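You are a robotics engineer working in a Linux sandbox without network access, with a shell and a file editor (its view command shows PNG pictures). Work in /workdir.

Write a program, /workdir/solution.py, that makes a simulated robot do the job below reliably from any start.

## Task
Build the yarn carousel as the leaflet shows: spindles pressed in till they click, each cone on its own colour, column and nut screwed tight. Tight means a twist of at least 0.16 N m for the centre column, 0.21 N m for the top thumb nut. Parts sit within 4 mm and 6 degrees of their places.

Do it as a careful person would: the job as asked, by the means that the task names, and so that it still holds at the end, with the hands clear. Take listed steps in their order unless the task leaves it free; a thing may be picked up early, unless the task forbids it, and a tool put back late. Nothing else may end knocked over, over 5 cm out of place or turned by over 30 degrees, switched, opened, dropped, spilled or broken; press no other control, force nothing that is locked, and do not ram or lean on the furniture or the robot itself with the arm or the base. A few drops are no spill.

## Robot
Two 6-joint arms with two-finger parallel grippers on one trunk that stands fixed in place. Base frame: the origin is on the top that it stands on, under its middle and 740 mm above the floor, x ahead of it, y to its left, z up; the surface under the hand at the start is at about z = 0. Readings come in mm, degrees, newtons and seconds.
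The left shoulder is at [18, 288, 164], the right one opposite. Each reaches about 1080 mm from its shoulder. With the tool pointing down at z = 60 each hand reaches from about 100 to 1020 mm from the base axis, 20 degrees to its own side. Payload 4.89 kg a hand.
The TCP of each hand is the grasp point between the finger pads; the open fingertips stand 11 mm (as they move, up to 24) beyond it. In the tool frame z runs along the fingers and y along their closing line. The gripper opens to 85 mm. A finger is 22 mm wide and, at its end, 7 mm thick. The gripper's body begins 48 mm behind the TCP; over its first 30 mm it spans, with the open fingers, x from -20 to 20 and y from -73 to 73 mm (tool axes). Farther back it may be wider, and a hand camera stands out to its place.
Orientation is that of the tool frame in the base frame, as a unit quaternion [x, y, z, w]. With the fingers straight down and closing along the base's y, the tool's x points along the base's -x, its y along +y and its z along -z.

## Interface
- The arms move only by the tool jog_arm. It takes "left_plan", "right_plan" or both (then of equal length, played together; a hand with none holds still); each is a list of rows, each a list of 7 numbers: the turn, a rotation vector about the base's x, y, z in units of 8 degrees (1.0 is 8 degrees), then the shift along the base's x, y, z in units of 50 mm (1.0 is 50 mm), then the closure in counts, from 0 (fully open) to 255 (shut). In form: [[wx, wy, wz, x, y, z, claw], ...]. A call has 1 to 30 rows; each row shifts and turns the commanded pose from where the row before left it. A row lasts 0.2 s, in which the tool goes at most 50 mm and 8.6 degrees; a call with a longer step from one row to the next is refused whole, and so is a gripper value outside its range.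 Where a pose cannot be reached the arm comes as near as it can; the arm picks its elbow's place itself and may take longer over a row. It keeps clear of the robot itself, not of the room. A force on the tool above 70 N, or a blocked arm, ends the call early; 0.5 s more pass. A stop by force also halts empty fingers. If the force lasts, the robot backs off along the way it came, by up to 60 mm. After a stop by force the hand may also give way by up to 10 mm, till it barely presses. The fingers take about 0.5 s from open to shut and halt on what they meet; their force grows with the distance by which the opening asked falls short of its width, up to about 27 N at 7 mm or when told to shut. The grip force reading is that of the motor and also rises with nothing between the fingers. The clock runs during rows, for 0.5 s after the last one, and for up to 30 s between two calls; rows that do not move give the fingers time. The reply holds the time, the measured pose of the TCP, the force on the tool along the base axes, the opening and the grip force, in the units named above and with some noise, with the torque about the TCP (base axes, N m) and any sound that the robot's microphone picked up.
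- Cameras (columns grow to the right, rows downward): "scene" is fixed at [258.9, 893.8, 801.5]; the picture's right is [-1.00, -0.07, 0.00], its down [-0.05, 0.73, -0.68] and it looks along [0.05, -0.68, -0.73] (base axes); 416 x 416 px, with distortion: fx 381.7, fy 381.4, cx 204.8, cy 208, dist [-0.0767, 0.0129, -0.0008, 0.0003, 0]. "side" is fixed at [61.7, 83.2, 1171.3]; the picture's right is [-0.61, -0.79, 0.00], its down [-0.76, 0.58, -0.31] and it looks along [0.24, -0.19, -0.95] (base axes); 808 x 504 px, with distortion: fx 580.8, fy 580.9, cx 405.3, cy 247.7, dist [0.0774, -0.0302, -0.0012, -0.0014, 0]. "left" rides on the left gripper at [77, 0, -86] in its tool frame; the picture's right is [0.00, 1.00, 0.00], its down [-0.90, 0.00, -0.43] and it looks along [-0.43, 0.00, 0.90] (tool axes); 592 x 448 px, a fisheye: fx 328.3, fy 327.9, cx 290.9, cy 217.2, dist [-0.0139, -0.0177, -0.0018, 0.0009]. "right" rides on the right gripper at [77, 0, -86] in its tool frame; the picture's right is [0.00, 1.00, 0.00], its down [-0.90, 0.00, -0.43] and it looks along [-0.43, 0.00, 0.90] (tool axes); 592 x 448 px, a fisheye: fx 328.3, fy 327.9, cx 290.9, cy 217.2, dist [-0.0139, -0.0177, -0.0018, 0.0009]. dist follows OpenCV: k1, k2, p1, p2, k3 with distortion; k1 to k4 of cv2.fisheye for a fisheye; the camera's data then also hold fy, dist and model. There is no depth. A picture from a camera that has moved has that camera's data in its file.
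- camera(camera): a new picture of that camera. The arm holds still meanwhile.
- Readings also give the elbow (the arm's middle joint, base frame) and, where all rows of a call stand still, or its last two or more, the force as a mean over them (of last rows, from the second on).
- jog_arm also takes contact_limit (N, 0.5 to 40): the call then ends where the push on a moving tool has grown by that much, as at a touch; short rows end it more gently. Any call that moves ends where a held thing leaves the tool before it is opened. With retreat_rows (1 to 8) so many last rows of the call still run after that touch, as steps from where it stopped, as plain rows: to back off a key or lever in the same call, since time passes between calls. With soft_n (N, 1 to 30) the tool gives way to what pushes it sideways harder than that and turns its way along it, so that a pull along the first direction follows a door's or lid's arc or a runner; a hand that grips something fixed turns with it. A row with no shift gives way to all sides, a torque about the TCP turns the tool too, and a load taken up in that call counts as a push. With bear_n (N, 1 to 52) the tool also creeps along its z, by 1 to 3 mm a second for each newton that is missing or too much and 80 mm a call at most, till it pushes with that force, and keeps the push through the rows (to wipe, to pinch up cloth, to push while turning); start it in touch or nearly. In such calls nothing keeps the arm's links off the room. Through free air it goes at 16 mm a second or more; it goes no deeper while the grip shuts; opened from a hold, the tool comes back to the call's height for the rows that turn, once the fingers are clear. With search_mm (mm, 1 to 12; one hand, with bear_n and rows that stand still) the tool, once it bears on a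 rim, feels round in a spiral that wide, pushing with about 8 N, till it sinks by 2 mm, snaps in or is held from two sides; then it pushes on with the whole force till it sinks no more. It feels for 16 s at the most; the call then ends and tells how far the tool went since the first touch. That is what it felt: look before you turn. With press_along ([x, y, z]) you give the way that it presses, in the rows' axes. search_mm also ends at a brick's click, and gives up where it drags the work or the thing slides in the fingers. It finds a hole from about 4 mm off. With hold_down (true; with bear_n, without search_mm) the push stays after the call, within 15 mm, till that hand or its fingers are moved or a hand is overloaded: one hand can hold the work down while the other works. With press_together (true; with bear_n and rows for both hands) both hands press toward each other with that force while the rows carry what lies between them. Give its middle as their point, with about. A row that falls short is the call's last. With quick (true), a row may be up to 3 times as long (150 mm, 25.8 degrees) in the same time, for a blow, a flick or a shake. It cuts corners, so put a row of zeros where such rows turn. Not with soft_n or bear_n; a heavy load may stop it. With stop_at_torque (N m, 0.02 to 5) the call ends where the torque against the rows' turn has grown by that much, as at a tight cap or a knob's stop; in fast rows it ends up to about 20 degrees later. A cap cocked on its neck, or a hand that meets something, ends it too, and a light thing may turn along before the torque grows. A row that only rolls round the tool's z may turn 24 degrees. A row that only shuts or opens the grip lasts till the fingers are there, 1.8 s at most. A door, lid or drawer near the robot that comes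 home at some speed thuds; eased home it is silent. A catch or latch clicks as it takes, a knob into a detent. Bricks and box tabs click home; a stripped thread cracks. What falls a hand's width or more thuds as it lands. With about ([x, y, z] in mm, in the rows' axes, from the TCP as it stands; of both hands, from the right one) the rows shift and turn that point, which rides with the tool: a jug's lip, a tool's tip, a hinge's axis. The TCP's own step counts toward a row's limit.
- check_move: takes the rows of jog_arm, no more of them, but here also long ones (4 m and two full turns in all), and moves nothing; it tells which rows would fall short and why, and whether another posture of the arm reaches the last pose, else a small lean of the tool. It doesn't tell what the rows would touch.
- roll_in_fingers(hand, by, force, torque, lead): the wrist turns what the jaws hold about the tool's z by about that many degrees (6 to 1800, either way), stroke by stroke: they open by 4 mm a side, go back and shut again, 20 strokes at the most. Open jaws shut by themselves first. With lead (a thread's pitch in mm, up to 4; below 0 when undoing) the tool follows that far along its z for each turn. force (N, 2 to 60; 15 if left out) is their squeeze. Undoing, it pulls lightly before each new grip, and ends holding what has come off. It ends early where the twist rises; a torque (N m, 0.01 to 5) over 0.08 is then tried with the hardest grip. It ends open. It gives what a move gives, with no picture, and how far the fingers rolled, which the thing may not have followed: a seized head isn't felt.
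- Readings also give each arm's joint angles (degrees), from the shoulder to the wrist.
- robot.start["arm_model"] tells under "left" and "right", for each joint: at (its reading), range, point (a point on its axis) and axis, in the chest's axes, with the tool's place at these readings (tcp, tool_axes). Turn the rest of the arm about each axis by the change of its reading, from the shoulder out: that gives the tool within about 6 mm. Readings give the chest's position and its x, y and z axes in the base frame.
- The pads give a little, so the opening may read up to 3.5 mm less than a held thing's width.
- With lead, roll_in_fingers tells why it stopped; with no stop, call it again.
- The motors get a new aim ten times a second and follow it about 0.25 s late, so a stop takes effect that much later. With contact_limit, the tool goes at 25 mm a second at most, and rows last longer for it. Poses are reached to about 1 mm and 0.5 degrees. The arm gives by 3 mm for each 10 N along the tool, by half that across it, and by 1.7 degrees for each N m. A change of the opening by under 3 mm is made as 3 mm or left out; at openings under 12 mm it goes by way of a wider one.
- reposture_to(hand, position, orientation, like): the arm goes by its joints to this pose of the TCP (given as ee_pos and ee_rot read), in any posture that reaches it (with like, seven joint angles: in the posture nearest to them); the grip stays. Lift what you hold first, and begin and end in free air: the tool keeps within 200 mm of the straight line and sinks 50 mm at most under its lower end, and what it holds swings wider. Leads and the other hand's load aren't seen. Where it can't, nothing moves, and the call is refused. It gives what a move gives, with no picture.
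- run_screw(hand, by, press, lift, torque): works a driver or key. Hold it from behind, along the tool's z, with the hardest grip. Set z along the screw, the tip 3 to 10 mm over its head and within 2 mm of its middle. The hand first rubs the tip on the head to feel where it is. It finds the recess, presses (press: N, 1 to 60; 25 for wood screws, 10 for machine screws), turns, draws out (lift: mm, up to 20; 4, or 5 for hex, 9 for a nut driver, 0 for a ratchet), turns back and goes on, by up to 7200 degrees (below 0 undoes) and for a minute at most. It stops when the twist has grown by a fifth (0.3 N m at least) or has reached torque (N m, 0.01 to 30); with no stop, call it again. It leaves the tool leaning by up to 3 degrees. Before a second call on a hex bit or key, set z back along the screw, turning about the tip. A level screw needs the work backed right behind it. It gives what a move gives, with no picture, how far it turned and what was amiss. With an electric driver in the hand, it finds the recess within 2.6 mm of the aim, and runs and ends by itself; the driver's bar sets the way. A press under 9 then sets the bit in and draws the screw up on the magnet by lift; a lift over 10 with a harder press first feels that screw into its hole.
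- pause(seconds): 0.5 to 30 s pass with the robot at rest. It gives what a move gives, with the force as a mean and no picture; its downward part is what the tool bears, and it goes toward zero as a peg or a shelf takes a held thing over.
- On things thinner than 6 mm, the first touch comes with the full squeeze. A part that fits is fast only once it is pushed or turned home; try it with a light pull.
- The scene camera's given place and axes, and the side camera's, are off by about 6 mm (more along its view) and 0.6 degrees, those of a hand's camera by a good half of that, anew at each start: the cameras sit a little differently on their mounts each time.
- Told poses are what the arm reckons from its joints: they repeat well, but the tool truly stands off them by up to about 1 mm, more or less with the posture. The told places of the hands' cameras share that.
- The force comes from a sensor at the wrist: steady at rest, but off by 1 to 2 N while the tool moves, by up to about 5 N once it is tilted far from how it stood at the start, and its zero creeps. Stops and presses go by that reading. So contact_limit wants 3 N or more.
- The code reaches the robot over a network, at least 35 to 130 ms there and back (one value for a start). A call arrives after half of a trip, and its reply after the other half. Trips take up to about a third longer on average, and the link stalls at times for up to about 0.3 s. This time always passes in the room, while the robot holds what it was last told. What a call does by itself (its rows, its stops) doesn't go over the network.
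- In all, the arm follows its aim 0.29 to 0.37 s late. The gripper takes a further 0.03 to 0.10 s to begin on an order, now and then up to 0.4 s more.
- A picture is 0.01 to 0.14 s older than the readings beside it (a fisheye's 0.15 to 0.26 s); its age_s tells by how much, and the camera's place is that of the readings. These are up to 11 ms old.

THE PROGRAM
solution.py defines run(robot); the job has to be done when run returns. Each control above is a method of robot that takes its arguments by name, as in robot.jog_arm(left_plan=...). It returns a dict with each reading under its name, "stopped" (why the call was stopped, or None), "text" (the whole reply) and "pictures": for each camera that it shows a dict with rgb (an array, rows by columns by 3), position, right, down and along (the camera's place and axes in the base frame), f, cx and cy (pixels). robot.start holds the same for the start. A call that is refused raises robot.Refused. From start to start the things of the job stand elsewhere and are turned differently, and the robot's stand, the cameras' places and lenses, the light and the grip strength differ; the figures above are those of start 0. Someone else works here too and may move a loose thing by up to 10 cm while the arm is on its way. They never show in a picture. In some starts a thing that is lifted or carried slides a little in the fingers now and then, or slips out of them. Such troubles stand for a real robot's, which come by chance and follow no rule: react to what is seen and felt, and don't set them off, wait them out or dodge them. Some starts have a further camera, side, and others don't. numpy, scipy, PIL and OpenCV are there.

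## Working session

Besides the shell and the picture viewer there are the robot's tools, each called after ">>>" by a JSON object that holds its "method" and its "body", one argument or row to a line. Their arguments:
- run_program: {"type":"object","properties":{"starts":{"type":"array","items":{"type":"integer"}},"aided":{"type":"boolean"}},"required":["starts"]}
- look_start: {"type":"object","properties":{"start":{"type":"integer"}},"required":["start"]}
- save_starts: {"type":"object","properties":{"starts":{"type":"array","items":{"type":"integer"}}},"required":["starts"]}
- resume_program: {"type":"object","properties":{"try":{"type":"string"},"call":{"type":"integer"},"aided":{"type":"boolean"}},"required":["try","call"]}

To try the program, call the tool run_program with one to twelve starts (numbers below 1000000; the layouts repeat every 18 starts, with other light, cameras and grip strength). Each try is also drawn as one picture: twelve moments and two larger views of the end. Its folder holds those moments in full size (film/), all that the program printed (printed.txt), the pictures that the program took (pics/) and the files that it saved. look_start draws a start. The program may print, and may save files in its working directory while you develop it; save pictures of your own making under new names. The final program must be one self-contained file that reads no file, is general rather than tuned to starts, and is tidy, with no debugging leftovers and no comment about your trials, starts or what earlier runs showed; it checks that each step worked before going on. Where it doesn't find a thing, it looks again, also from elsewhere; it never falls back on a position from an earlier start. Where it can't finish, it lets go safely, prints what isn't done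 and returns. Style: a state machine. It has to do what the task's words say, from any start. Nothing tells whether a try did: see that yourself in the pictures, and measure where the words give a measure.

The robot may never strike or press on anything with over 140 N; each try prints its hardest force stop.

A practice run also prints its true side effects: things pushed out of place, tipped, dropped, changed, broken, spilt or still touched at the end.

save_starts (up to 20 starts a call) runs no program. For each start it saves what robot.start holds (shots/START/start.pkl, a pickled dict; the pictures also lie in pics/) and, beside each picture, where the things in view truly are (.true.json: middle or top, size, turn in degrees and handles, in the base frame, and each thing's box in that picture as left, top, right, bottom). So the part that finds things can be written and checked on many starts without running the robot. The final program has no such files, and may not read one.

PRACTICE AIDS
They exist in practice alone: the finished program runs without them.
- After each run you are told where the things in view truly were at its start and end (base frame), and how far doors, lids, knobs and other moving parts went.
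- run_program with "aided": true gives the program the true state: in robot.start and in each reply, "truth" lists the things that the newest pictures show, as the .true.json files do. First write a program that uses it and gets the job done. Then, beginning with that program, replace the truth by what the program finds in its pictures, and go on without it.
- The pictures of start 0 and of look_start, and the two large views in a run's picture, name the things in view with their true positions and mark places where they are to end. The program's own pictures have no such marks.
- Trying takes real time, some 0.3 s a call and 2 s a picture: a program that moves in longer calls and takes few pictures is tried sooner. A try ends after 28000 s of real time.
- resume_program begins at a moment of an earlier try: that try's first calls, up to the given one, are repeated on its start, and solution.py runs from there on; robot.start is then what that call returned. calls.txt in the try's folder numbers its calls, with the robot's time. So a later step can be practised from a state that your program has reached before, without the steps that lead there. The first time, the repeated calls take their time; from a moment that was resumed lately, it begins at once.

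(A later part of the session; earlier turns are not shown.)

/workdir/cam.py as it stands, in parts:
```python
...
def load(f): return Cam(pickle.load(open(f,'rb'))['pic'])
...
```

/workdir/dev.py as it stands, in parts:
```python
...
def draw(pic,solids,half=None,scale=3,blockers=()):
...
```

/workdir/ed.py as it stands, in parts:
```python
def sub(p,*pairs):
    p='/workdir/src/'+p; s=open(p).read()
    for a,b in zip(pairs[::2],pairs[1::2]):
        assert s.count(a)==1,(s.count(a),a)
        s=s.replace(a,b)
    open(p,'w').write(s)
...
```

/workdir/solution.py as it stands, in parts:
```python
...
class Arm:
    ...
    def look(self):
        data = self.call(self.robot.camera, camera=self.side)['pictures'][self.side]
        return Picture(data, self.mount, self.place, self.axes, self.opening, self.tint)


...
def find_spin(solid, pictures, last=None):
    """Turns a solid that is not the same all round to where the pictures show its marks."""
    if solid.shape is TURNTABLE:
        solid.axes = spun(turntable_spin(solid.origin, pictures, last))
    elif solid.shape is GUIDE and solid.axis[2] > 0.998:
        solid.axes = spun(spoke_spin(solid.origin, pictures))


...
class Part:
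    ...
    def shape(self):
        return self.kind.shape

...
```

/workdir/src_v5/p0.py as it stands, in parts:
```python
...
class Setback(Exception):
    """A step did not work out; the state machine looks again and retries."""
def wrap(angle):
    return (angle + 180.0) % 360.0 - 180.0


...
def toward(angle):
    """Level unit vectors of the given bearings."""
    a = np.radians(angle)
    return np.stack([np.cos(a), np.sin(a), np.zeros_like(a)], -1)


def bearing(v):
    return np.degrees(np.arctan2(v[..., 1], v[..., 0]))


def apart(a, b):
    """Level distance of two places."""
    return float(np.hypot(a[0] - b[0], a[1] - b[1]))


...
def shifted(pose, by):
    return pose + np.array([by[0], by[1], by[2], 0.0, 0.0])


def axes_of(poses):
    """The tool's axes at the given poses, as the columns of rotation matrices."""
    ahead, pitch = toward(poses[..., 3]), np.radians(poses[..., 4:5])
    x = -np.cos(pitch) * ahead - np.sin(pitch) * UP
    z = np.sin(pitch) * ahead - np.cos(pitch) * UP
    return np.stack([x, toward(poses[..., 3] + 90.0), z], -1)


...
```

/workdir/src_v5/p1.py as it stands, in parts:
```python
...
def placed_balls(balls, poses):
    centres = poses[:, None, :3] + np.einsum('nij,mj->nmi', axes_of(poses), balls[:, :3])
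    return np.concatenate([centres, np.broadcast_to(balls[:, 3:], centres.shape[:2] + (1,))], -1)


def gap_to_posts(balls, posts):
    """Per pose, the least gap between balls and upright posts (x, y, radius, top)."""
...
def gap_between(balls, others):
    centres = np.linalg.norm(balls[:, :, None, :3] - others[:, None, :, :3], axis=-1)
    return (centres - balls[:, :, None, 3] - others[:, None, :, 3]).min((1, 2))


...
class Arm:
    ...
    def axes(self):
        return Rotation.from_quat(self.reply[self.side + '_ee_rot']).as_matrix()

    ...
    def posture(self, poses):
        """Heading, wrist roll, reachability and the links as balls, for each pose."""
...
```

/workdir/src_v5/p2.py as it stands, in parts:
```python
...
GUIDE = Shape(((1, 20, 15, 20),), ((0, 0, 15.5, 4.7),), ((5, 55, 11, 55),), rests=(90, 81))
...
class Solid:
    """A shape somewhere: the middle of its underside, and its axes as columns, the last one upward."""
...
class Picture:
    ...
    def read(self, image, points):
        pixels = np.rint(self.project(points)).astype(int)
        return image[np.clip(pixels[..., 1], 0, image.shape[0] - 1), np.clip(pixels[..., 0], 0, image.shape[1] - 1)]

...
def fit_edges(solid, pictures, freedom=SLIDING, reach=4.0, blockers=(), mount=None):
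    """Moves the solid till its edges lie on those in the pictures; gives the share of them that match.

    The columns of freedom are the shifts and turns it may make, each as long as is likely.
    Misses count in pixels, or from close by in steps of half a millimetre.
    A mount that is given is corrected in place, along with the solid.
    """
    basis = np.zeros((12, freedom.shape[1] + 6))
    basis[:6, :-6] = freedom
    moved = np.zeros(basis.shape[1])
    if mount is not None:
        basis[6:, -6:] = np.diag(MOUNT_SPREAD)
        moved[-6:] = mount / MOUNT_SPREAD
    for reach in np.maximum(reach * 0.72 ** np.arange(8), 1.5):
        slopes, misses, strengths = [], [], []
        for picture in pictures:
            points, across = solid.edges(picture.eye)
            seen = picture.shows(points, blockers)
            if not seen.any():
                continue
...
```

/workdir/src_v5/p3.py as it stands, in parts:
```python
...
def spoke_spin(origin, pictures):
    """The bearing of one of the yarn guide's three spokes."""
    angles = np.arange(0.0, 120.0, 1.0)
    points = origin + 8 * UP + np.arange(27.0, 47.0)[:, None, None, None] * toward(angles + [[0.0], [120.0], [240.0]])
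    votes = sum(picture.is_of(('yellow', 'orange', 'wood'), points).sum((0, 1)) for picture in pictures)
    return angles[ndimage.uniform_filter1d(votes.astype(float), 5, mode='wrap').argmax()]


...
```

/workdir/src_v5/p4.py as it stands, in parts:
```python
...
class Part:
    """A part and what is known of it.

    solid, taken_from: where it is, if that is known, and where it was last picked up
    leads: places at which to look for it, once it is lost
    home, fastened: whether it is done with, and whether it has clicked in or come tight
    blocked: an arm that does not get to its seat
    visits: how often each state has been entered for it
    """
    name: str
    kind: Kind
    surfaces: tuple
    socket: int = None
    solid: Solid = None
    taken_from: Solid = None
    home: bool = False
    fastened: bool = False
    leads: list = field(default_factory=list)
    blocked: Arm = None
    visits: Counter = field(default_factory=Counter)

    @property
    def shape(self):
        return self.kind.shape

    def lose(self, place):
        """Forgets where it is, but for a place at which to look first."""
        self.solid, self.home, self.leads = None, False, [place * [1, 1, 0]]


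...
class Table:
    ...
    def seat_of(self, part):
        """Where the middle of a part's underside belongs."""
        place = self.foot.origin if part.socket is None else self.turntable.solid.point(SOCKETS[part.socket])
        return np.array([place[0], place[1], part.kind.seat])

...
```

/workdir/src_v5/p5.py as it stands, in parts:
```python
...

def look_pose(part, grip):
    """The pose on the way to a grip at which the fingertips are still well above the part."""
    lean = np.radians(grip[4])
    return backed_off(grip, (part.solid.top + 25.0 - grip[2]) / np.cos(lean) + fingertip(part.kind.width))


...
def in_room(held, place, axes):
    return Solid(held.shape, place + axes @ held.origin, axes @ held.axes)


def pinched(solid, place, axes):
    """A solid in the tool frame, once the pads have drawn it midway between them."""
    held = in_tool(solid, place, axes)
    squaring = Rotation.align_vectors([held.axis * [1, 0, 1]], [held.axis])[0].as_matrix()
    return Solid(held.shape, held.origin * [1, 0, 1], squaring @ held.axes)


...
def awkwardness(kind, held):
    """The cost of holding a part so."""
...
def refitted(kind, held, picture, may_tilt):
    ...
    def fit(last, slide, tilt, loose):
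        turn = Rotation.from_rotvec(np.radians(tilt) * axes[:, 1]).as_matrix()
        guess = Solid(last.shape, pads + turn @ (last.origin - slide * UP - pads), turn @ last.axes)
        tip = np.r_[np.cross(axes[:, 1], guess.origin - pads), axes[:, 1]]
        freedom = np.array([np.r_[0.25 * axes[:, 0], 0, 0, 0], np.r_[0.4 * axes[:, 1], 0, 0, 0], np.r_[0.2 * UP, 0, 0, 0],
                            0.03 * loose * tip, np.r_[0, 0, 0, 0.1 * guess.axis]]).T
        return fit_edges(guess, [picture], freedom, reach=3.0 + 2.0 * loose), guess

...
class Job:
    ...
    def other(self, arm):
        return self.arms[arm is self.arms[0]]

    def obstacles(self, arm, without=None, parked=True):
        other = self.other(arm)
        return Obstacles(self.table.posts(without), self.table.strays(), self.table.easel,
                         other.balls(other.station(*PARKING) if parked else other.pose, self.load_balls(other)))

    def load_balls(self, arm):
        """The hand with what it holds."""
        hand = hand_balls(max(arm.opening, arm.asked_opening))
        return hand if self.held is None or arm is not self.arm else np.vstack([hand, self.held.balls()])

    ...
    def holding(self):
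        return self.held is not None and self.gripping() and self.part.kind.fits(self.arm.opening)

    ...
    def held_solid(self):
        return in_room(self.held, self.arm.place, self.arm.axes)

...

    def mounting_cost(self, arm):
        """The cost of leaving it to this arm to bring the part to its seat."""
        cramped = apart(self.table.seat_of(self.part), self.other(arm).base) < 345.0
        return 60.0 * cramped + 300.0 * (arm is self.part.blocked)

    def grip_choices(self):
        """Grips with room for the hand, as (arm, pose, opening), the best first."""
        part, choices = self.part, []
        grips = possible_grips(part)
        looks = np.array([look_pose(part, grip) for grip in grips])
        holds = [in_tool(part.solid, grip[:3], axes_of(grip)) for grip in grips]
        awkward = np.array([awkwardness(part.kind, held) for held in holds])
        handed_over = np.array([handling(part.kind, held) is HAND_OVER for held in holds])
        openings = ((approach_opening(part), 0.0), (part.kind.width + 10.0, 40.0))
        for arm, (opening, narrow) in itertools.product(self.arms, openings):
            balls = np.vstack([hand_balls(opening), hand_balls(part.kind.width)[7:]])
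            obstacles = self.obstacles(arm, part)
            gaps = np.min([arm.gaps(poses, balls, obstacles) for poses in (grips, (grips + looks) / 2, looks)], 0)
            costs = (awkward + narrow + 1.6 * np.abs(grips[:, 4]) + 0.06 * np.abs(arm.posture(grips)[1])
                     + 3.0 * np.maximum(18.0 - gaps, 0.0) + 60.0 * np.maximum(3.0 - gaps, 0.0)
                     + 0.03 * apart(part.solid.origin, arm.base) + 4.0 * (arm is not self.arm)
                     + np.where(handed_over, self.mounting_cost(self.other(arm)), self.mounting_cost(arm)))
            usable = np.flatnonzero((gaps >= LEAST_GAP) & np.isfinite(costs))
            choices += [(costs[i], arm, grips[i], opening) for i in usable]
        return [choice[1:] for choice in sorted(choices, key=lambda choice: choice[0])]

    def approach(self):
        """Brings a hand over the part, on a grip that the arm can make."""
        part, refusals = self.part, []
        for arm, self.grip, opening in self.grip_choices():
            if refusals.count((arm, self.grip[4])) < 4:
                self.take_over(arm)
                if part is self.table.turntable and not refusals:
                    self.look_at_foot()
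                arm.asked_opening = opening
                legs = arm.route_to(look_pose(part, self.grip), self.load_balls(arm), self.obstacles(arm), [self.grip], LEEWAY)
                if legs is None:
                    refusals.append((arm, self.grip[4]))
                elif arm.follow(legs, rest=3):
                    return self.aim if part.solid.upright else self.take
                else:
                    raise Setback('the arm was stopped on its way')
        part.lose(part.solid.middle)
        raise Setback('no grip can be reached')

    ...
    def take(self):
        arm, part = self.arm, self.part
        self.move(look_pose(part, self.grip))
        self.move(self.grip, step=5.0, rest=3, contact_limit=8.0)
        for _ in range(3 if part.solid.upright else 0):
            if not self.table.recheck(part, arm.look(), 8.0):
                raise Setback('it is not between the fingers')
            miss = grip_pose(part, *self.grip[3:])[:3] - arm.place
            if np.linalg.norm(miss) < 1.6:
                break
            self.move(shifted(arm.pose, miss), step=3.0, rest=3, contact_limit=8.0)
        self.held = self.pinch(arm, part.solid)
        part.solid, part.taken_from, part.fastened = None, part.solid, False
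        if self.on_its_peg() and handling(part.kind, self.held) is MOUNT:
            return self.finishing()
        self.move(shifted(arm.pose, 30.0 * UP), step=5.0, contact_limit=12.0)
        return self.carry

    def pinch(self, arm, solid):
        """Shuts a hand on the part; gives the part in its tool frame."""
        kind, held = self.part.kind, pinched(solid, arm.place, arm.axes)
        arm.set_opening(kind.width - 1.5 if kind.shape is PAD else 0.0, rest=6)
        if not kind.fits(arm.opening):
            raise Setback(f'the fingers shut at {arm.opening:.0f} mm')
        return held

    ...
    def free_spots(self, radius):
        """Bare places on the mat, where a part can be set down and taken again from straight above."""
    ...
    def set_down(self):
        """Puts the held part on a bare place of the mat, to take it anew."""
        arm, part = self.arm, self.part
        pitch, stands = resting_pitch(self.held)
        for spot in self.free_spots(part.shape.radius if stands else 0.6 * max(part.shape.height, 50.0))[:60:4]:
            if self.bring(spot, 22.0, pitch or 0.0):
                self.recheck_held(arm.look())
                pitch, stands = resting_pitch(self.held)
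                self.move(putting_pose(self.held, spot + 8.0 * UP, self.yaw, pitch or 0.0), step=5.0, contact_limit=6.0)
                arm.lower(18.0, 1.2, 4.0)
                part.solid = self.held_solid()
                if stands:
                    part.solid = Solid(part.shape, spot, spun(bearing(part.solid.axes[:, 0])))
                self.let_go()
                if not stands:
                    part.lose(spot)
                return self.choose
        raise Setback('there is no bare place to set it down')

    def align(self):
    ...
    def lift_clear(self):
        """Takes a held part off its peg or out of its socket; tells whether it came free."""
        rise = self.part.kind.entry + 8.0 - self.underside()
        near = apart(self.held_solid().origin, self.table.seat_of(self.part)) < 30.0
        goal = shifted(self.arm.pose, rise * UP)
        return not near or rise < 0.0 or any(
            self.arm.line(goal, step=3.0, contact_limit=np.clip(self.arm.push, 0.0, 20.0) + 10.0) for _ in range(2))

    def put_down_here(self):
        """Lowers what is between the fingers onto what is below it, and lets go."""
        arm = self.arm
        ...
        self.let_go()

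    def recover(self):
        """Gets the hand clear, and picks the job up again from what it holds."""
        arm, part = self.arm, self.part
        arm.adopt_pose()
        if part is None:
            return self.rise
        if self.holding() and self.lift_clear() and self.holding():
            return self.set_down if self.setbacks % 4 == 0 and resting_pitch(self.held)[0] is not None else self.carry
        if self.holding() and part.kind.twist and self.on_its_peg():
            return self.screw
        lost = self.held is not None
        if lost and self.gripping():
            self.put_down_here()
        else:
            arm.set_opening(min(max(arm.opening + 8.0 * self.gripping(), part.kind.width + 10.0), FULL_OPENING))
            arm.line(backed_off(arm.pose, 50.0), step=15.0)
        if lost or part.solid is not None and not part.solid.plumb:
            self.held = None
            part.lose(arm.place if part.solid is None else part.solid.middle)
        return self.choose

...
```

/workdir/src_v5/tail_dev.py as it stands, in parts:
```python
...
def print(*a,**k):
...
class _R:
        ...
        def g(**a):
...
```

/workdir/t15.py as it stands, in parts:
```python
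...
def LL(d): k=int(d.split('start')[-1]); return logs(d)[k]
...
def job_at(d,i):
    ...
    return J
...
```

```bash
cd /workdir && grep -h -A7 "approach green cone" runs/031_start61/trace.txt runs/022_start43/trace.txt | cut -c1-170 | head -30; cat > t18.py <<'EOF'
from t15 import *
d='runs/033_start79'; L=LL(d); e=L[72]; J=job_at(d,72); T=J.table
T.pictures=[PP(x) for x in L if x['tag']=='first_survey']
arm=J.arm=J.arms[0]; p=J.part
J.held=S.pinched(p.solid,e['place'],e['axes']); p.solid=None
pose=np.array([266.2,-350.5,83.3,-74.7,-14.5]); arm.aim=pose[:3]; arm.aim_axes=S.axes_of(pose)
arm.reply=dict(arm.reply); arm.reply['left_ee_pos']=pose[:3]; arm.reply['left_ee_rot']=S.Rotation.from_matrix(arm.aim_axes).as_quat(); arm.reply['left_opening']=33.2; arm.asked_opening=0
ob=J.obstacles(arm); balls=J.load_balls(arm)
for dz in (0,10,20,30,50,80,110,150):
    q=S.shifted(pose,dz*(S.UP-np.tan(np.radians(-14.5))*S.toward(pose[3])))[None]
    _,_,r,near,far=arm.posture(q); hand=S.placed_balls(balls,q); mv=np.concatenate([hand,far],1)
    print(dz,r,S.gap_to_posts(mv,ob.posts),S.gap_between(np.concatenate([mv,near],1),ob.other_arm)-10,S.gap_to_posts(hand,ob.strays))
print(J.free_spots(20)[:60:4])
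print([(q.name,q.solid.origin) for q in T.parts if not q.home and q.solid is not None])
EOF
python3 t18.py
```

```text
391 approach green cone right [ 295.7  110.7  145.  -258.7    0.1]
      check ["right hand would fall short: row 14, 15 (row 14: the arm would meet the robot's body; short by 31.0 mm and 0.0 degrees; no clear p"]
      check ["right hand would fall short: row 14, 15 (row 14: the arm would meet the robot's body; short by 8.0 mm and 0.0 degrees; no clear po"]
      check ["right hand would fall short: row 14, 15 (row 14: the arm would meet the robot's body; short by 10.0 mm and 0.0 degrees; no clear p"]
      check ["right hand would fall short: row 14, 15 (row 14: the arm would meet the robot's body; short by 8.0 mm and 0.0 degrees; no clear po"]
397 aim green cone right [ 284.9 -350.6  111.4  -15.   -15. ]
   pic 71
398 take green cone right [ 284.9 -350.6  111.4  -15.   -15. ]
--
410 approach green cone right [ 363.1 -402.4  109.   -26.6  -15.2]
412 aim green cone right [ 360.  -400.   112.2  -30.     0. ]
   pic 74
413 take green cone right [ 360.  -400.   112.2  -30.     0. ]
      415 right 745.3 [360.1, -398.6, 51.1] F [-0.6, 0.5, -0.3] op 55.5 [8.0] 
   pic 75
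      418 right 750.3 [359.7, -398.5, 81.2] F [-0.2, -0.4, -1.0] op 31.8 [12.0] 
      held [ 0.3  0.  51.1] -0.0 under 30.1 op 31.8
0 [ True] [85.2] [12.6] [-9.]
10 [ True] [86.4] [17.1] [-7.3]
20 [ True] [86.6] [20.9] [-2.6]
30 [ True] [86.7] [24.] [4.4]
50 [ True] [87.2] [29.4] [23.3]
80 [False] [88.3] [42.4] [51.2]
110 [False] [93.1] [27.] [80.9]
150 [False] [107.4] [-2.6] [121.2]
[[ 240. -200.    0.]
 [ 220. -180.    0.]
 [ 240. -160.    0.]
 [ 180. -160.    0.]
 [ 140. -160.    0.]
 [ 120. -140.    0.]
 [ 100. -140.    0.]
 [ 300. -140.    0.]
 [ 300. -180.    0.]
 [ 200. -140.    0.]
 [ 140. -100.    0.]
 [ 260. -120.    0.]
 [ 300. -120.    0.]
 [ 180. -120.    0.]
 [ 240. -120.    0.]]
[('blue cone', array([290.7, -56.6,   0. ])), ('purple cone', array([ 340.9, -240.2,    0. ])), ('centre column', array([418.9, 392.1,   0. ])), ('yarn guide', array([460.7, 526.2,   0. ])), ('felt pad', array([215.1, -62.3,   0. ])), ('thumb nut', array([ 496.3, -123. ,    0. ]))]
```

```bash
cd /workdir && cat > e14.py <<'EOF'
from ed import *
sub('p4.py',
"""    blocked: an arm that does not get to its seat
""","""    blocked: an arm that does not get to its seat
    failed_grips: the grips after which a step failed
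""",
"""    blocked: Arm = None
""","""    blocked: Arm = None
    failed_grips: list = field(default_factory=list)
""")
sub('p5.py',
'''    def mounting_cost(self, arm):
        """The cost of leaving it to this arm to bring the part to its seat."""
        cramped = apart(self.table.seat_of(self.part), self.other(arm).base) < 345.0
        return 60.0 * cramped + 300.0 * (arm is self.part.blocked)
''','''    def reaching_cost(self, arm, place):
        """The cost of working at a place with this arm: far out, or close to the other one's shoulder."""
        reach, cramped = apart(place, arm.base), apart(place, self.other(arm).base) < 345.0
        return 0.02 * reach + 0.5 * max(reach - 720.0, 0.0) + 60.0 * cramped

    def mounting_cost(self, arm):
        """The cost of leaving it to this arm to bring the part to its seat."""
        return self.reaching_cost(arm, self.table.seat_of(self.part)) + 300.0 * (arm is self.part.blocked)
''',
"""                     + 0.03 * apart(part.solid.origin, arm.base) + 4.0 * (arm is not self.arm)
""","""                     + self.reaching_cost(arm, part.solid.origin) + 4.0 * (arm is not self.arm)
""",
"""        awkward = np.array([awkwardness(part.kind, held) for held in holds])
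""","""        awkward = np.array([awkwardness(part.kind, held) for held in holds])
        awkward += sum(20.0 * alike(grips, failed) for failed in part.failed_grips)
""",
"""def look_pose(part, grip):
""","""def alike(grips, grip):
    \"\"\"Which of the grips are much the same as the given one.\"\"\"
    return ((np.linalg.norm(grips[:, :3] - grip[:3], axis=1) < 25.0)
            & (np.abs(wrap(grips[:, 3:] - grip[3:])) < [20.0, 10.0]).all(1))


def look_pose(part, grip):
""",
"refusals.count((arm, self.grip[4])) < 4","refusals.count((arm, self.grip[4])) < 8",
"""        raise Setback('there is no bare place to set it down')
""","""        if apart(self.held_solid().middle, part.taken_from.middle) < 10.0:
            self.put_down_here()
        raise Setback('there is no way to a bare place')
""",
"""            return self.rise
        if self.holding() and self.lift_clear()""","""            return self.rise
        part.failed_grips += [] if self.grip is None else [self.grip]
        if self.holding() and self.lift_clear()""")
EOF
python3 e14.py && ./mk.sh && cat > t19.py <<'EOF'
# which grips would be chosen first, for every first approach in the logs
from t15 import *
def one(d):
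    L=LL(d); out=[]; seen=set()
    for i,e in enumerate(L):
        if e['tag']=='aim' and e['part'] not in seen and 'spindle' not in e['part']:
            seen.add(e['part']); J=job_at(d,i); J.arm=J.arms[e['side']=='right']; p=J.part
            ch=J.grip_choices(); a,g,o=ch[0]
            pitch=np.degrees(np.arccos(-e['axes'][2,2]))
            if a.side!=e['side'] or abs(abs(g[4])-pitch)>5:
                far=[k for k,c in enumerate(ch) if c[0] is not a]
                out.append(f"{p.name[:9]} {p.solid.origin[:2].round()} was {e['side'][0]}{pitch:.0f} now {a.side[0]}{g[4]:.0f} other@{far[:1]}")
    return d[-7:]+' '+'; '.join(out)
if __name__=='__main__':
    with Pool(2) as P:
        for r in P.imap(one,sorted(glob.glob('runs/033*'))): print(r,flush=True)
EOF
python3 t19.py
```

```text
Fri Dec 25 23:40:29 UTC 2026
start71 
start72 orange co [ 137. -292.] was r30 now r-15 other@[]; green con [ 255. -334.] was r15 now r0 other@[116]
start73 thrust ri [218. 501.] was l30 now l-15 other@[46]; red cone [ 253. -314.] was r15 now r0 other@[124]
start74 thrust ri [236. 394.] was l30 now l-15 other@[46]; blue cone [ 238. -331.] was r15 now r0 other@[100]
start75 thrust ri [310. 390.] was r0 now l0 other@[86]
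start76 
start77 green con [ 253. -293.] was r15 now r0 other@[132]
start78 
start79 red cone [  82. -234.] was r15 now r0 other@[69]; yellow co [ 115. -314.] was r45 now r-30 other@[]; green con [ 265. -346.] was l15 now r0 other@[82]
start80 red cone [ 101. -201.] was r15 now r0 other@[112]; orange co [245.  41.] was r0 now l0 other@[1]; yellow co [ 140. -291.] was r30 now r-15 other@[]
start81 purple co [  51. -204.] was r15 now r0 other@[92]
start84 /workdir/t19.py:9: RuntimeWarning: invalid value encountered in arccos
  pitch=np.degrees(np.arccos(-e['axes'][2,2]))
```

```bash
cd /workdir && cat > t20.py <<'EOF'
from t15 import *
for d in sorted(glob.glob('runs/032*')+glob.glob('runs/031*')+glob.glob('runs/023*')):
    try: L=LL(d)
    except Exception as x: continue
    out=[]
    for e in L:
        if e['part'] in('yarn guide','felt pad','thumb nut') and e['tag'] in('align','verify') and e['truth']:
            g,t=tr(e,'guide'),tr(e,'turntable')
            if g and t:
                k=[k for k in g[0] if 'yaw' in k or 'turn' in k][0]
                est=S.bearing(e['parts']['turntable'][1][1][:,0])
                out.append(f"{e['part'].split()[1]}-{e['tag'][0]} g{g[0][k]:.0f} t{t[0][k]:.0f} (est {S.wrap(est-t[0][k]):.0f}) d={(g[0][k]-t[0][k]+60)%120-60:.0f}")
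    print(d[-11:],' | '.join(out))
EOF
python3 t20.py; python3 -c "
import json,glob
for f in glob.glob('/workdir/start0/pics/*.json')[:1]: print(open(f).read()[:300])
f=sorted(glob.glob('/workdir/shots/*/pics/*scene*.true.json'))[0]; d=json.load(open(f)); 
for t in (d if isinstance(d,list) else d.get('things',d)): print(t)
" | cut -c1-330 | head -20
```

```text
023_start47 guide-a g118 t-1 (est -0) d=-1 | guide-v g118 t-1 (est -0) d=-1 | pad-a g118 t-1 (est -0) d=-1 | pad-v g118 t-1 (est 0) d=-1 | nut-a g118 t-1 (est -0) d=-1 | nut-v g118 t-1 (est 0) d=-1
023_start48 guide-a g-79 t42 (est -0) d=-1 | guide-v g-79 t42 (est -0) d=-1 | pad-a g-79 t42 (est -0) d=-1 | pad-v g-79 t42 (est -0) d=-1 | nut-a g-79 t42 (est -0) d=-1 | nut-v g-81 t42 (est -0) d=-3
023_start49 guide-a g152 t-89 (est 0) d=1 | guide-v g152 t-89 (est 0) d=1 | pad-a g152 t-89 (est 0) d=1 | pad-v g152 t-89 (est 0) d=1 | nut-a g152 t-89 (est 0) d=1 | nut-v g152 t-89 (est 0) d=1
023_start50 guide-a g-19 t-17 (est -0) d=-2 | guide-v g-19 t-17 (est -0) d=-2 | pad-a g-19 t-17 (est -0) d=-2 | pad-v g-19 t-17 (est -0) d=-2 | nut-a g-19 t-17 (est -0) d=-2 | nut-v g-19 t-17 (est -0) d=-2
023_start51 guide-a g72 t71 (est 0) d=1 | guide-v g71 t71 (est -0) d=0 | pad-a g71 t71 (est -0) d=0 | pad-v g71 t71 (est 0) d=0 | nut-a g71 t71 (est 0) d=0 | nut-v g71 t71 (est 0) d=0
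023_start52 guide-a g121 t3 (est 0) d=-2 | guide-v g121 t3 (est 0) d=-2 | pad-a g121 t3 (est 0) d=-2 | pad-v g121 t3 (est 0) d=-2 | nut-a g121 t3 (est 0) d=-2 | nut-v g120 t3 (est 0) d=-3
023_start53 guide-a g-19 t-139 (est 0) d=0 | guide-v g-19 t-139 (est 0) d=0 | pad-a g-19 t-139 (est 0) d=0 | pad-v g-19 t-139 (est 0) d=0 | nut-a g-19 t-139 (est 0) d=0 | nut-v g-19 t-139 (est 0) d=0
023_start54 guide-a g-3 t-126 (est -0) d=3 | guide-v g-3 t-126 (est -0) d=3 | pad-a g-3 t-126 (est -0) d=3 | pad-v g-3 t-126 (est -0) d=3 | nut-a g-3 t-126 (est -0) d=3 | nut-v g-6 t-126 (est -0) d=0
023_start55 guide-a g103 t-15 (est 0) d=-2 | guide-v g103 t-15 (est 0) d=-2 | pad-a g103 t-15 (est 0) d=-2 | pad-v g103 t-15 (est 0) d=-2 | nut-a g103 t-15 (est 1) d=-2 | nut-v g102 t-15 (est 0) d=-3
023_start56 guide-a g-44 t-39 (est 0) d=-5 | guide-v g-44 t-39 (est 0) d=-5 | pad-a g-44 t-39 (est 0) d=-5 | pad-v g-44 t-39 (est 0) d=-5 | nut-a g-44 t-39 (est 0) d=-5 | nut-v g-44 t-39 (est 0) d=-5
023_start57 guide-a g-145 t-26 (est -0) d=1 | guide-v g-144 t-26 (est -0) d=2 | pad-a g-144 t-26 (est -0) d=2 | pad-v g-144 t-26 (est -0) d=2 | nut-a g-144 t-26 (est -0) d=2 | nut-v g-145 t-26 (est -0) d=1
023_start58 
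031_start48 guide-a g-83 t38 (est -0) d=-1 | guide-v g-83 t38 (est -0) d=-1 | pad-a g-83 t38 (est -0) d=-1 | pad-v g-83 t38 (est -0) d=-1 | nut-a g-83 t38 (est -0) d=-1 | nut-v g-81 t38 (est -0) d=1
031_start58 guide-a g145 t23 (est -0) d=2 | guide-v g145 t23 (est -1) d=2 | pad-a g145 t23 (est -1) d=2 | pad-v g145 t23 (est -0) d=2 | nut-a g145 t23 (est -0) d=2 | nut-v g146 t23 (est -0) d=3
031_start59 guide-a g130 t129 (est -0) d=1 | guide-v g130 t129 (est -0) d=1 | pad-a g130 t129 (est -0) d=1 | pad-v g130 t129 (est -0) d=1 | nut-a g130 t129 (est -0) d=1 | nut-v g132 t129 (est -0) d=3
031_start60 guide-a g-23 t-20 (est -0) d=-3 | guide-v g-26 t-20 (est -0) d=-6 | pad-a g-26 t-20 (est -0) d=-6 | pad-v g-26 t-20 (est -0) d=-6 | nut-a g-26 t-20 (est -0) d=-6 | nut-v g-28 t-20 (est -0) d=-8
031_start61 guide-a g-91 t-90 (est -0) d=-1 | guide-v g-91 t-90 (est -0) d=-1 | pad-a g-91 t-90 (est -0) d=-1 | pad-v g-91 t-90 (est -0) d=-1 | nut-a g-91 t-90 (est -0) d=-1 | nut-v g-91 t-90 (est -0) d=-1
031_start62 guide-a g-172 t-170 (est -0) d=-2 | guide-v g-172 t-170 (est -0) d=-2 | pad-a g-172 t-170 (est -0) d=-2 | pad-v g-171 t-170 (est -1) d=-1 | nut-a g-171 t-170 (est -1) d=-1 | nut-v g-171 t-170 (est -1) d=-1
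032_start63 guide-a g-105 t19 (est -0) d=-4 | guide-v g-105 t19 (est -0) d=-4 | pad-a g-105 t19 (est -0) d=-4 | pad-v g-105 t19 (est 0) d=-4 | nut-a g-105 t19 (est 0) d=-4 | nut-v g-105 t19 (est 0) d=-4
032_start64 guide-a g-122 t119 (est -0) d=-1 | guide-v g-122 t119 (est -0) d=-1 | pad-a g-122 t119 (est -0) d=-1 | pad-v g-122 t119 (est -0) d=-1 | nut-a g-122 t119 (est -0) d=-1 | nut-v g-124 t119 (est -0) d=-3
032_start65 guide-a g1 t0 (est 0) d=1 | guide-v g1 t0 (est 0) d=1 | pad-a g1 t0 (est 0) d=1 | pad-v g1 t0 (est -0) d=1 | nut-a g1 t0 (est -0) d=1 | nut-v g-1 t0 (est -0) d=-1
032_start66 guide-a g-82 t39 (est 0) d=-1 | guide-v g-82 t39 (est 0) d=-1 | pad-a g-82 t39 (est 0) d=-1 | pad-v g-82 t39 (est 0) d=-1 | nut-a g-82 t39 (est 0) d=-1 | nut-a g-82 t39 (est 0) d=-1 | nut-v g-84 t39 (est 0) d=-3
032_start67 guide-a g-86 t-81 (est -0) d=-5 | guide-v g-86 t-81 (est -0) d=-5 | pad-a g-86 t-81 (est -0) d=-5 | pad-v g-86 t-81 (est -0) d=-5 | nut-a g-86 t-81 (est -0) d=-5 | nut-v g-87 t-81 (est 0) d=-6
032_start68 guide-a g-15 t-17 (est -0) d=2 | guide-v g-15 t-17 (est -0) d=2 | pad-a g-15 t-17 (est -0) d=2 | pad-v g-15 t-17 (est -0) d=2 | nut-a g-15 t-17 (est -1) d=2 | nut-v g-14 t-17 (est -0) d=3
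032_start69 guide-a g25 t24 (est -0) d=1 | guide-v g25 t24 (est -0) d=1 | pad-a g25 t24 (est -0) d=1 | pad-v g25 t24 (est -0) d=1 | nut-a g25 t24 (est -0) d=1 | nut-a g25 t24 (est -0) d=1 | nut-v g24 t24 (est -0) d=0
032_start70 guide-a g78 t-39 (est -0) d=-3 | guide-v g78 t-39 (est -0) d=-3 | pad-a g78 t-39 (est -0) d=-3 | pad-v g78 t-39 (est -0) d=-3 | nut-a g78 t-39 (est 0) d=-3 | nut-a g78 t-39 (est -0) d=-3 | nut-v g78 t-39 (est -0) d=-3
{"position": [563.2, 94.1, 357.0], "right": [0.0009, 1.0, -0.0007], "down": [0.9026, -0.0005, 0.4307], "along": [0.4307, -0.001, -0.9026], "f": 328.3, "cx": 290.9, "cy": 217.2, "fy": 327.9, "dist": [-0.0139, -0.0177, -0.0018, 0.0009], "model": "fisheye", "age_s": 0.215}
{'name': 'iron foot', 'centre': [372.0, 73.0, 34.0], 'size': [160.0, 160.0, 68.0], 'yaw': -5.0, 'tilt': 0, 'foot_top_z': [0.0, 68.0], 'box': [164, 168, 218, 206]}
{'name': 'thrust ring', 'centre': [326.0, 562.0, 4.0], 'size': [54.0, 51.0, 8.0], 'yaw': -24.0, 'tilt': 0, 'foot_top_z': [0.0, 8.0], 'box': [176, 334, 201, 359]}
{'name': 'turntable', 'centre': [250.0, 345.0, 17.0], 'size': [176.0, 176.0, 34.0], 'yaw': -84.0, 'tilt': 0, 'foot_top_z': [0.0, 34.0], 'box': [193, 235, 265, 297]}
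{'name': 'yarn cone', 'centre': [218.0, 33.0, 32.0], 'size': [39.0, 37.0, 64.0], 'yaw': -105.0, 'tilt': 0, 'foot_top_z': [0.0, 64.0], 'box': [237, 163, 249, 185]}
{'name': 'yarn cone', 'centre': [137.0, -294.0, 32.0], 'size': [39.0, 37.0, 64.0], 'yaw': 117.0, 'tilt': 0, 'foot_top_z': [0.0, 64.0], 'box': [261, 104, 272, 123]}
{'name': 'yarn cone', 'centre': [634.0, -176.0, 32.0], 'size': [39.0, 37.0, 64.0], 'yaw': -30.0, 'tilt': 0, 'foot_top_z': [0.0, 64.0]}
{'name': 'yarn cone', 'centre': [254.0, -335.0, 32.0], 'size': [39.0, 37.0, 64.0], 'yaw': 9.0, 'tilt': 0, 'foot_top_z': [0.0, 64.0], 'box': [229, 96, 240, 116]}
{'name': 'yarn cone', 'centre': [109.0, 68.0, 32.0], 'size': [39.0, 37.0, 64.0], 'yaw': -72.0, 'tilt': 0, 'foot_top_z': [0.0, 64.0], 'box': [273, 173, 287, 195]}
{'name': 'yarn cone', 'centre': [133.0, -111.0, 32.0], 'size': [39.0, 37.0, 64.0], 'yaw': -108.0, 'tilt': 0, 'foot_top_z': [0.0, 64.0], 'box': [263, 135, 276, 156]}
{'name': 'yarn guide', 'centre': [549.0, 450.0, 8.0], 'size': [109.0, 109.0, 16.0], 'yaw': 4.0, 'tilt': 0, 'foot_top_z': [0.0, 16.0], 'box': [77, 272, 123, 313]}
{'name': 'felt needle pad', 'centre': [336.0, -129.0, 8.0], 'size': [48.0, 46.0, 16.0], 'yaw': -169.0, 'tilt': 0, 'foot_top_z': [0.0, 16.0], 'box': [201, 139, 215, 151]}
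{'name': 'centre column', 'centre': [463.0, 314.0, 64.0], 'size': [28.0, 28.0, 128.0], 'yaw': -33.0, 'tilt': 0, 'foot_top_z': [0.0, 128.0], 'box': [137, 217, 152, 254]}
{'name': 'cone spindle', 'centre': [420.0, -115.0, 56.0], 'size': [12.0, 12.0, 87.0], 'yaw': 8.0, 'tilt': 0, 'foot_top_z': [12.0, 99.0], 'box': [179, 122, 184, 143]}
{'name': 'cone spindle', 'centre': [426.0, -156.0, 56.0], 'size': [12.0, 12.0, 87.0], 'yaw': 8.0, 'tilt': 0, 'foot_top_z': [12.0, 99.0], 'box': [179, 115, 184, 134]}
{'name': 'cone spindle', 'centre': [432.0, -198.0, 56.0], 'size': [12.0, 12.0, 87.0], 'yaw': 8.0, 'tilt': 0, 'foot_top_z': [12.0, 99.0], 'box': [179, 108, 183, 117]}
{'name': 'cone spindle', 'centre': [438.0, -239.0, 56.0], 'size': [12.0, 12.0, 87.0], 'yaw': 8.0, 'tilt': 0, 'foot_top_z': [12.0, 99.0], 'box': [179, 101, 183, 115]}
```

```bash
cd /workdir && cat > t20.py <<'EOF'
from t15 import *
ims=[]
for d in sorted(glob.glob('runs/032*')+glob.glob('runs/031*')+glob.glob('runs/023*')):
    L=LL(d); out=[]
    for i,e in enumerate(L):
        if e['part']=='yarn guide' and e['tag'] in('take','align','set_down') and e['truth'] and tr(e,'guide'):
            g=tr(e,'guide')[0]; pic=PP(e); hy=S.bearing(e['axes'][:,1])-90
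            w=lambda a:(a+60)%120-60
            if e['tag']=='take':
                o=e['parts']['yarn guide'][1]; est=S.spoke_spin(o[0],[pic]); out.append(f"take est{w(est-g['yaw']):.0f} rel{w(g['yaw']-hy):.0f}")
                if len(ims)<4 and d[-2:] in('56','67','60','63'): ims.append(draw(pic,[S.Solid(S.GUIDE,*o)],150,1.5 if 0 else 1))
            else:
                s=S.in_room(S.Solid(S.GUIDE,*e['held']),e['place'],e['axes']); out.append(f"{e['tag']} held{w(S.bearing(s.axes[:,0])-g['yaw']):.0f} rel{w(g['yaw']-hy):.0f}")
                if e['tag']=='align' and d[-2:] in('56','67'): ims.append(draw(pic,[s],150,1))
    print(d[-11:],' | '.join(out))
cv2.imwrite('v/a.png',cv2.resize(np.vstack([np.hstack(ims[:3]),np.hstack((ims+ims)[3:6])]),None,fx=1.5,fy=1.5))
EOF
python3 t20.py
```

```text
023_start47 take est0 rel-55 | align held1 rel-56
023_start48 take est1 rel-22 | align held1 rel-22
023_start49 take est1 rel-30 | set_down held-2 rel-30 | take est0 rel48 | take est-1 rel48 | align held-1 rel47
023_start50 take est-1 rel39 | align held2 rel37
023_start51 take est0 rel58 | align held-0 rel59
023_start52 take est1 rel60 | align held2 rel60
023_start53 take est1 rel-55 | align held0 rel-55
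023_start54 take est0 rel-11 | align held-3 rel-10
023_start55 take est1 rel44 | align held2 rel44
023_start56 take est0 rel-35 | align held5 rel-36
023_start57 take est0 rel43 | align held-1 rel46
023_start58 
031_start48 take est1 rel-22 | align held1 rel-22
031_start58 take est0 rel-10 | align held-2 rel-10
031_start59 take est-1 rel57 | align held-1 rel58
031_start60 take est-1 rel-51 | set_down held-4 rel-51 | take est0 rel44 | align held2 rel41
031_start61 take est1 rel-19 | align held1 rel-20
031_start62 take est0 rel-56 | align held2 rel-59
032_start63 take est1 rel47 | align held4 rel48
032_start64 take est0 rel49 | align held1 rel49
032_start65 take est1 rel-55 | take est-1 rel-8 | align held-1 rel-8
032_start66 take est1 rel-22 | align held1 rel-21
032_start67 take est-1 rel-30 | set_down held-0 rel-29 | take est0 rel24 | align held5 rel24
032_start68 take est-1 rel39 | align held-2 rel38
032_start69 take est0 rel57 | take est0 rel-58 | align held-2 rel-59
032_start70 take est0 rel60 | align held3 rel60
```

View /workdir/v/a.png

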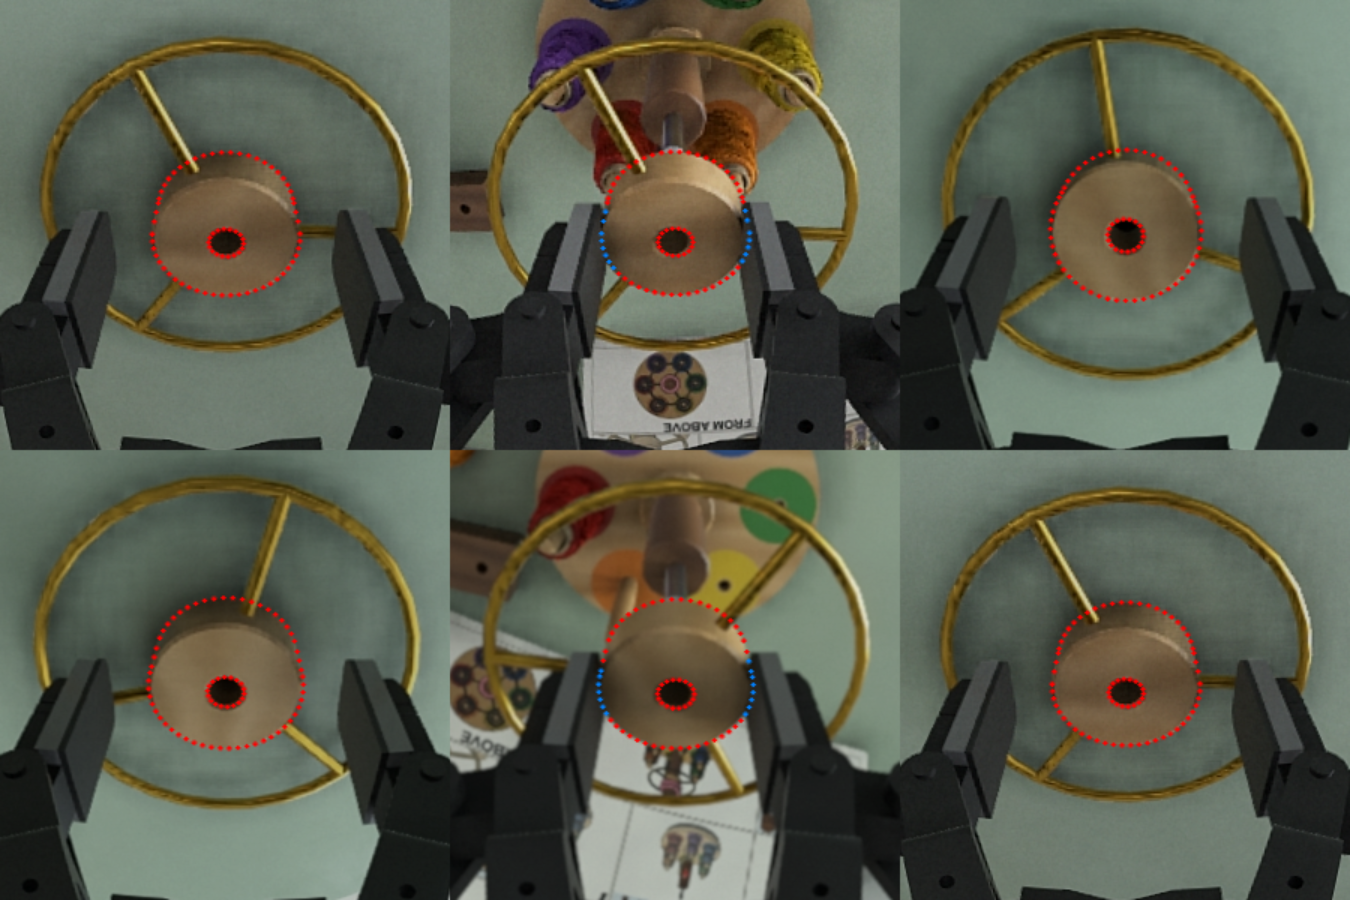

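```bash
cd /workdir && cat > e15.py <<'EOF'
from ed import *
sub('p2.py',
"""    basis[:6, :-6] = freedom
""","""    basis[:6, :-6] = freedom
    if not any(x or y for x, y, _, _ in solid.shape.marks):
        basis[3:6] -= np.outer(solid.axis, solid.axis @ basis[3:6])
""",
"""    The columns of freedom are the shifts and turns it may make, each as long as is likely.
""","""    The columns of freedom are the shifts and turns it may make, each as long as is likely;
    it keeps its spin, unless that shows in its marks.
""")
sub('p5.py',
"""        self.held = self.pinch(arm, part.solid)
""","""        self.held = self.pinch(arm, part.solid)
        if part.shape is GUIDE:
            find_spin(part.solid, [arm.look()])
            self.held = pinched(part.solid, arm.place, arm.axes)
""",
"""                            0.03 * loose * tip, np.r_[0, 0, 0, 0.1 * guess.axis]]).T""",
"""                            0.03 * loose * tip, np.r_[0, 0, 0, 0.1 * guess.axis]]).T""")
EOF
python3 e15.py; ./mk.sh final; awk '{ if (length($0)>120) c++ } END {print c, NR}' solution.py; awk 'length($0)>120 {print FILENAME":"FNR": "length($0)}' src/p[0-9].py | tr '\n' ' '
```

```text
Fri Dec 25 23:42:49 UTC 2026
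20 1948
src/p2.py:111: 121 src/p4.py:152: 125 src/p4.py:159: 127 src/p4.py:194: 122 src/p4.py:203: 121 src/p4.py:226: 121 src/p4.py:236: 127 src/p4.py:241: 123 src/p4.py:262: 121 src/p4.py:264: 122 src/p4.py:277: 130 src/p5.py:125: 122 src/p5.py:256: 123 src/p5.py:279: 121 src/p5.py:341: 129 src/p5.py:413: 127 src/p5.py:437: 126 src/p5.py:485: 123 src/p5.py:486: 130 src/p5.py:730: 123 
```

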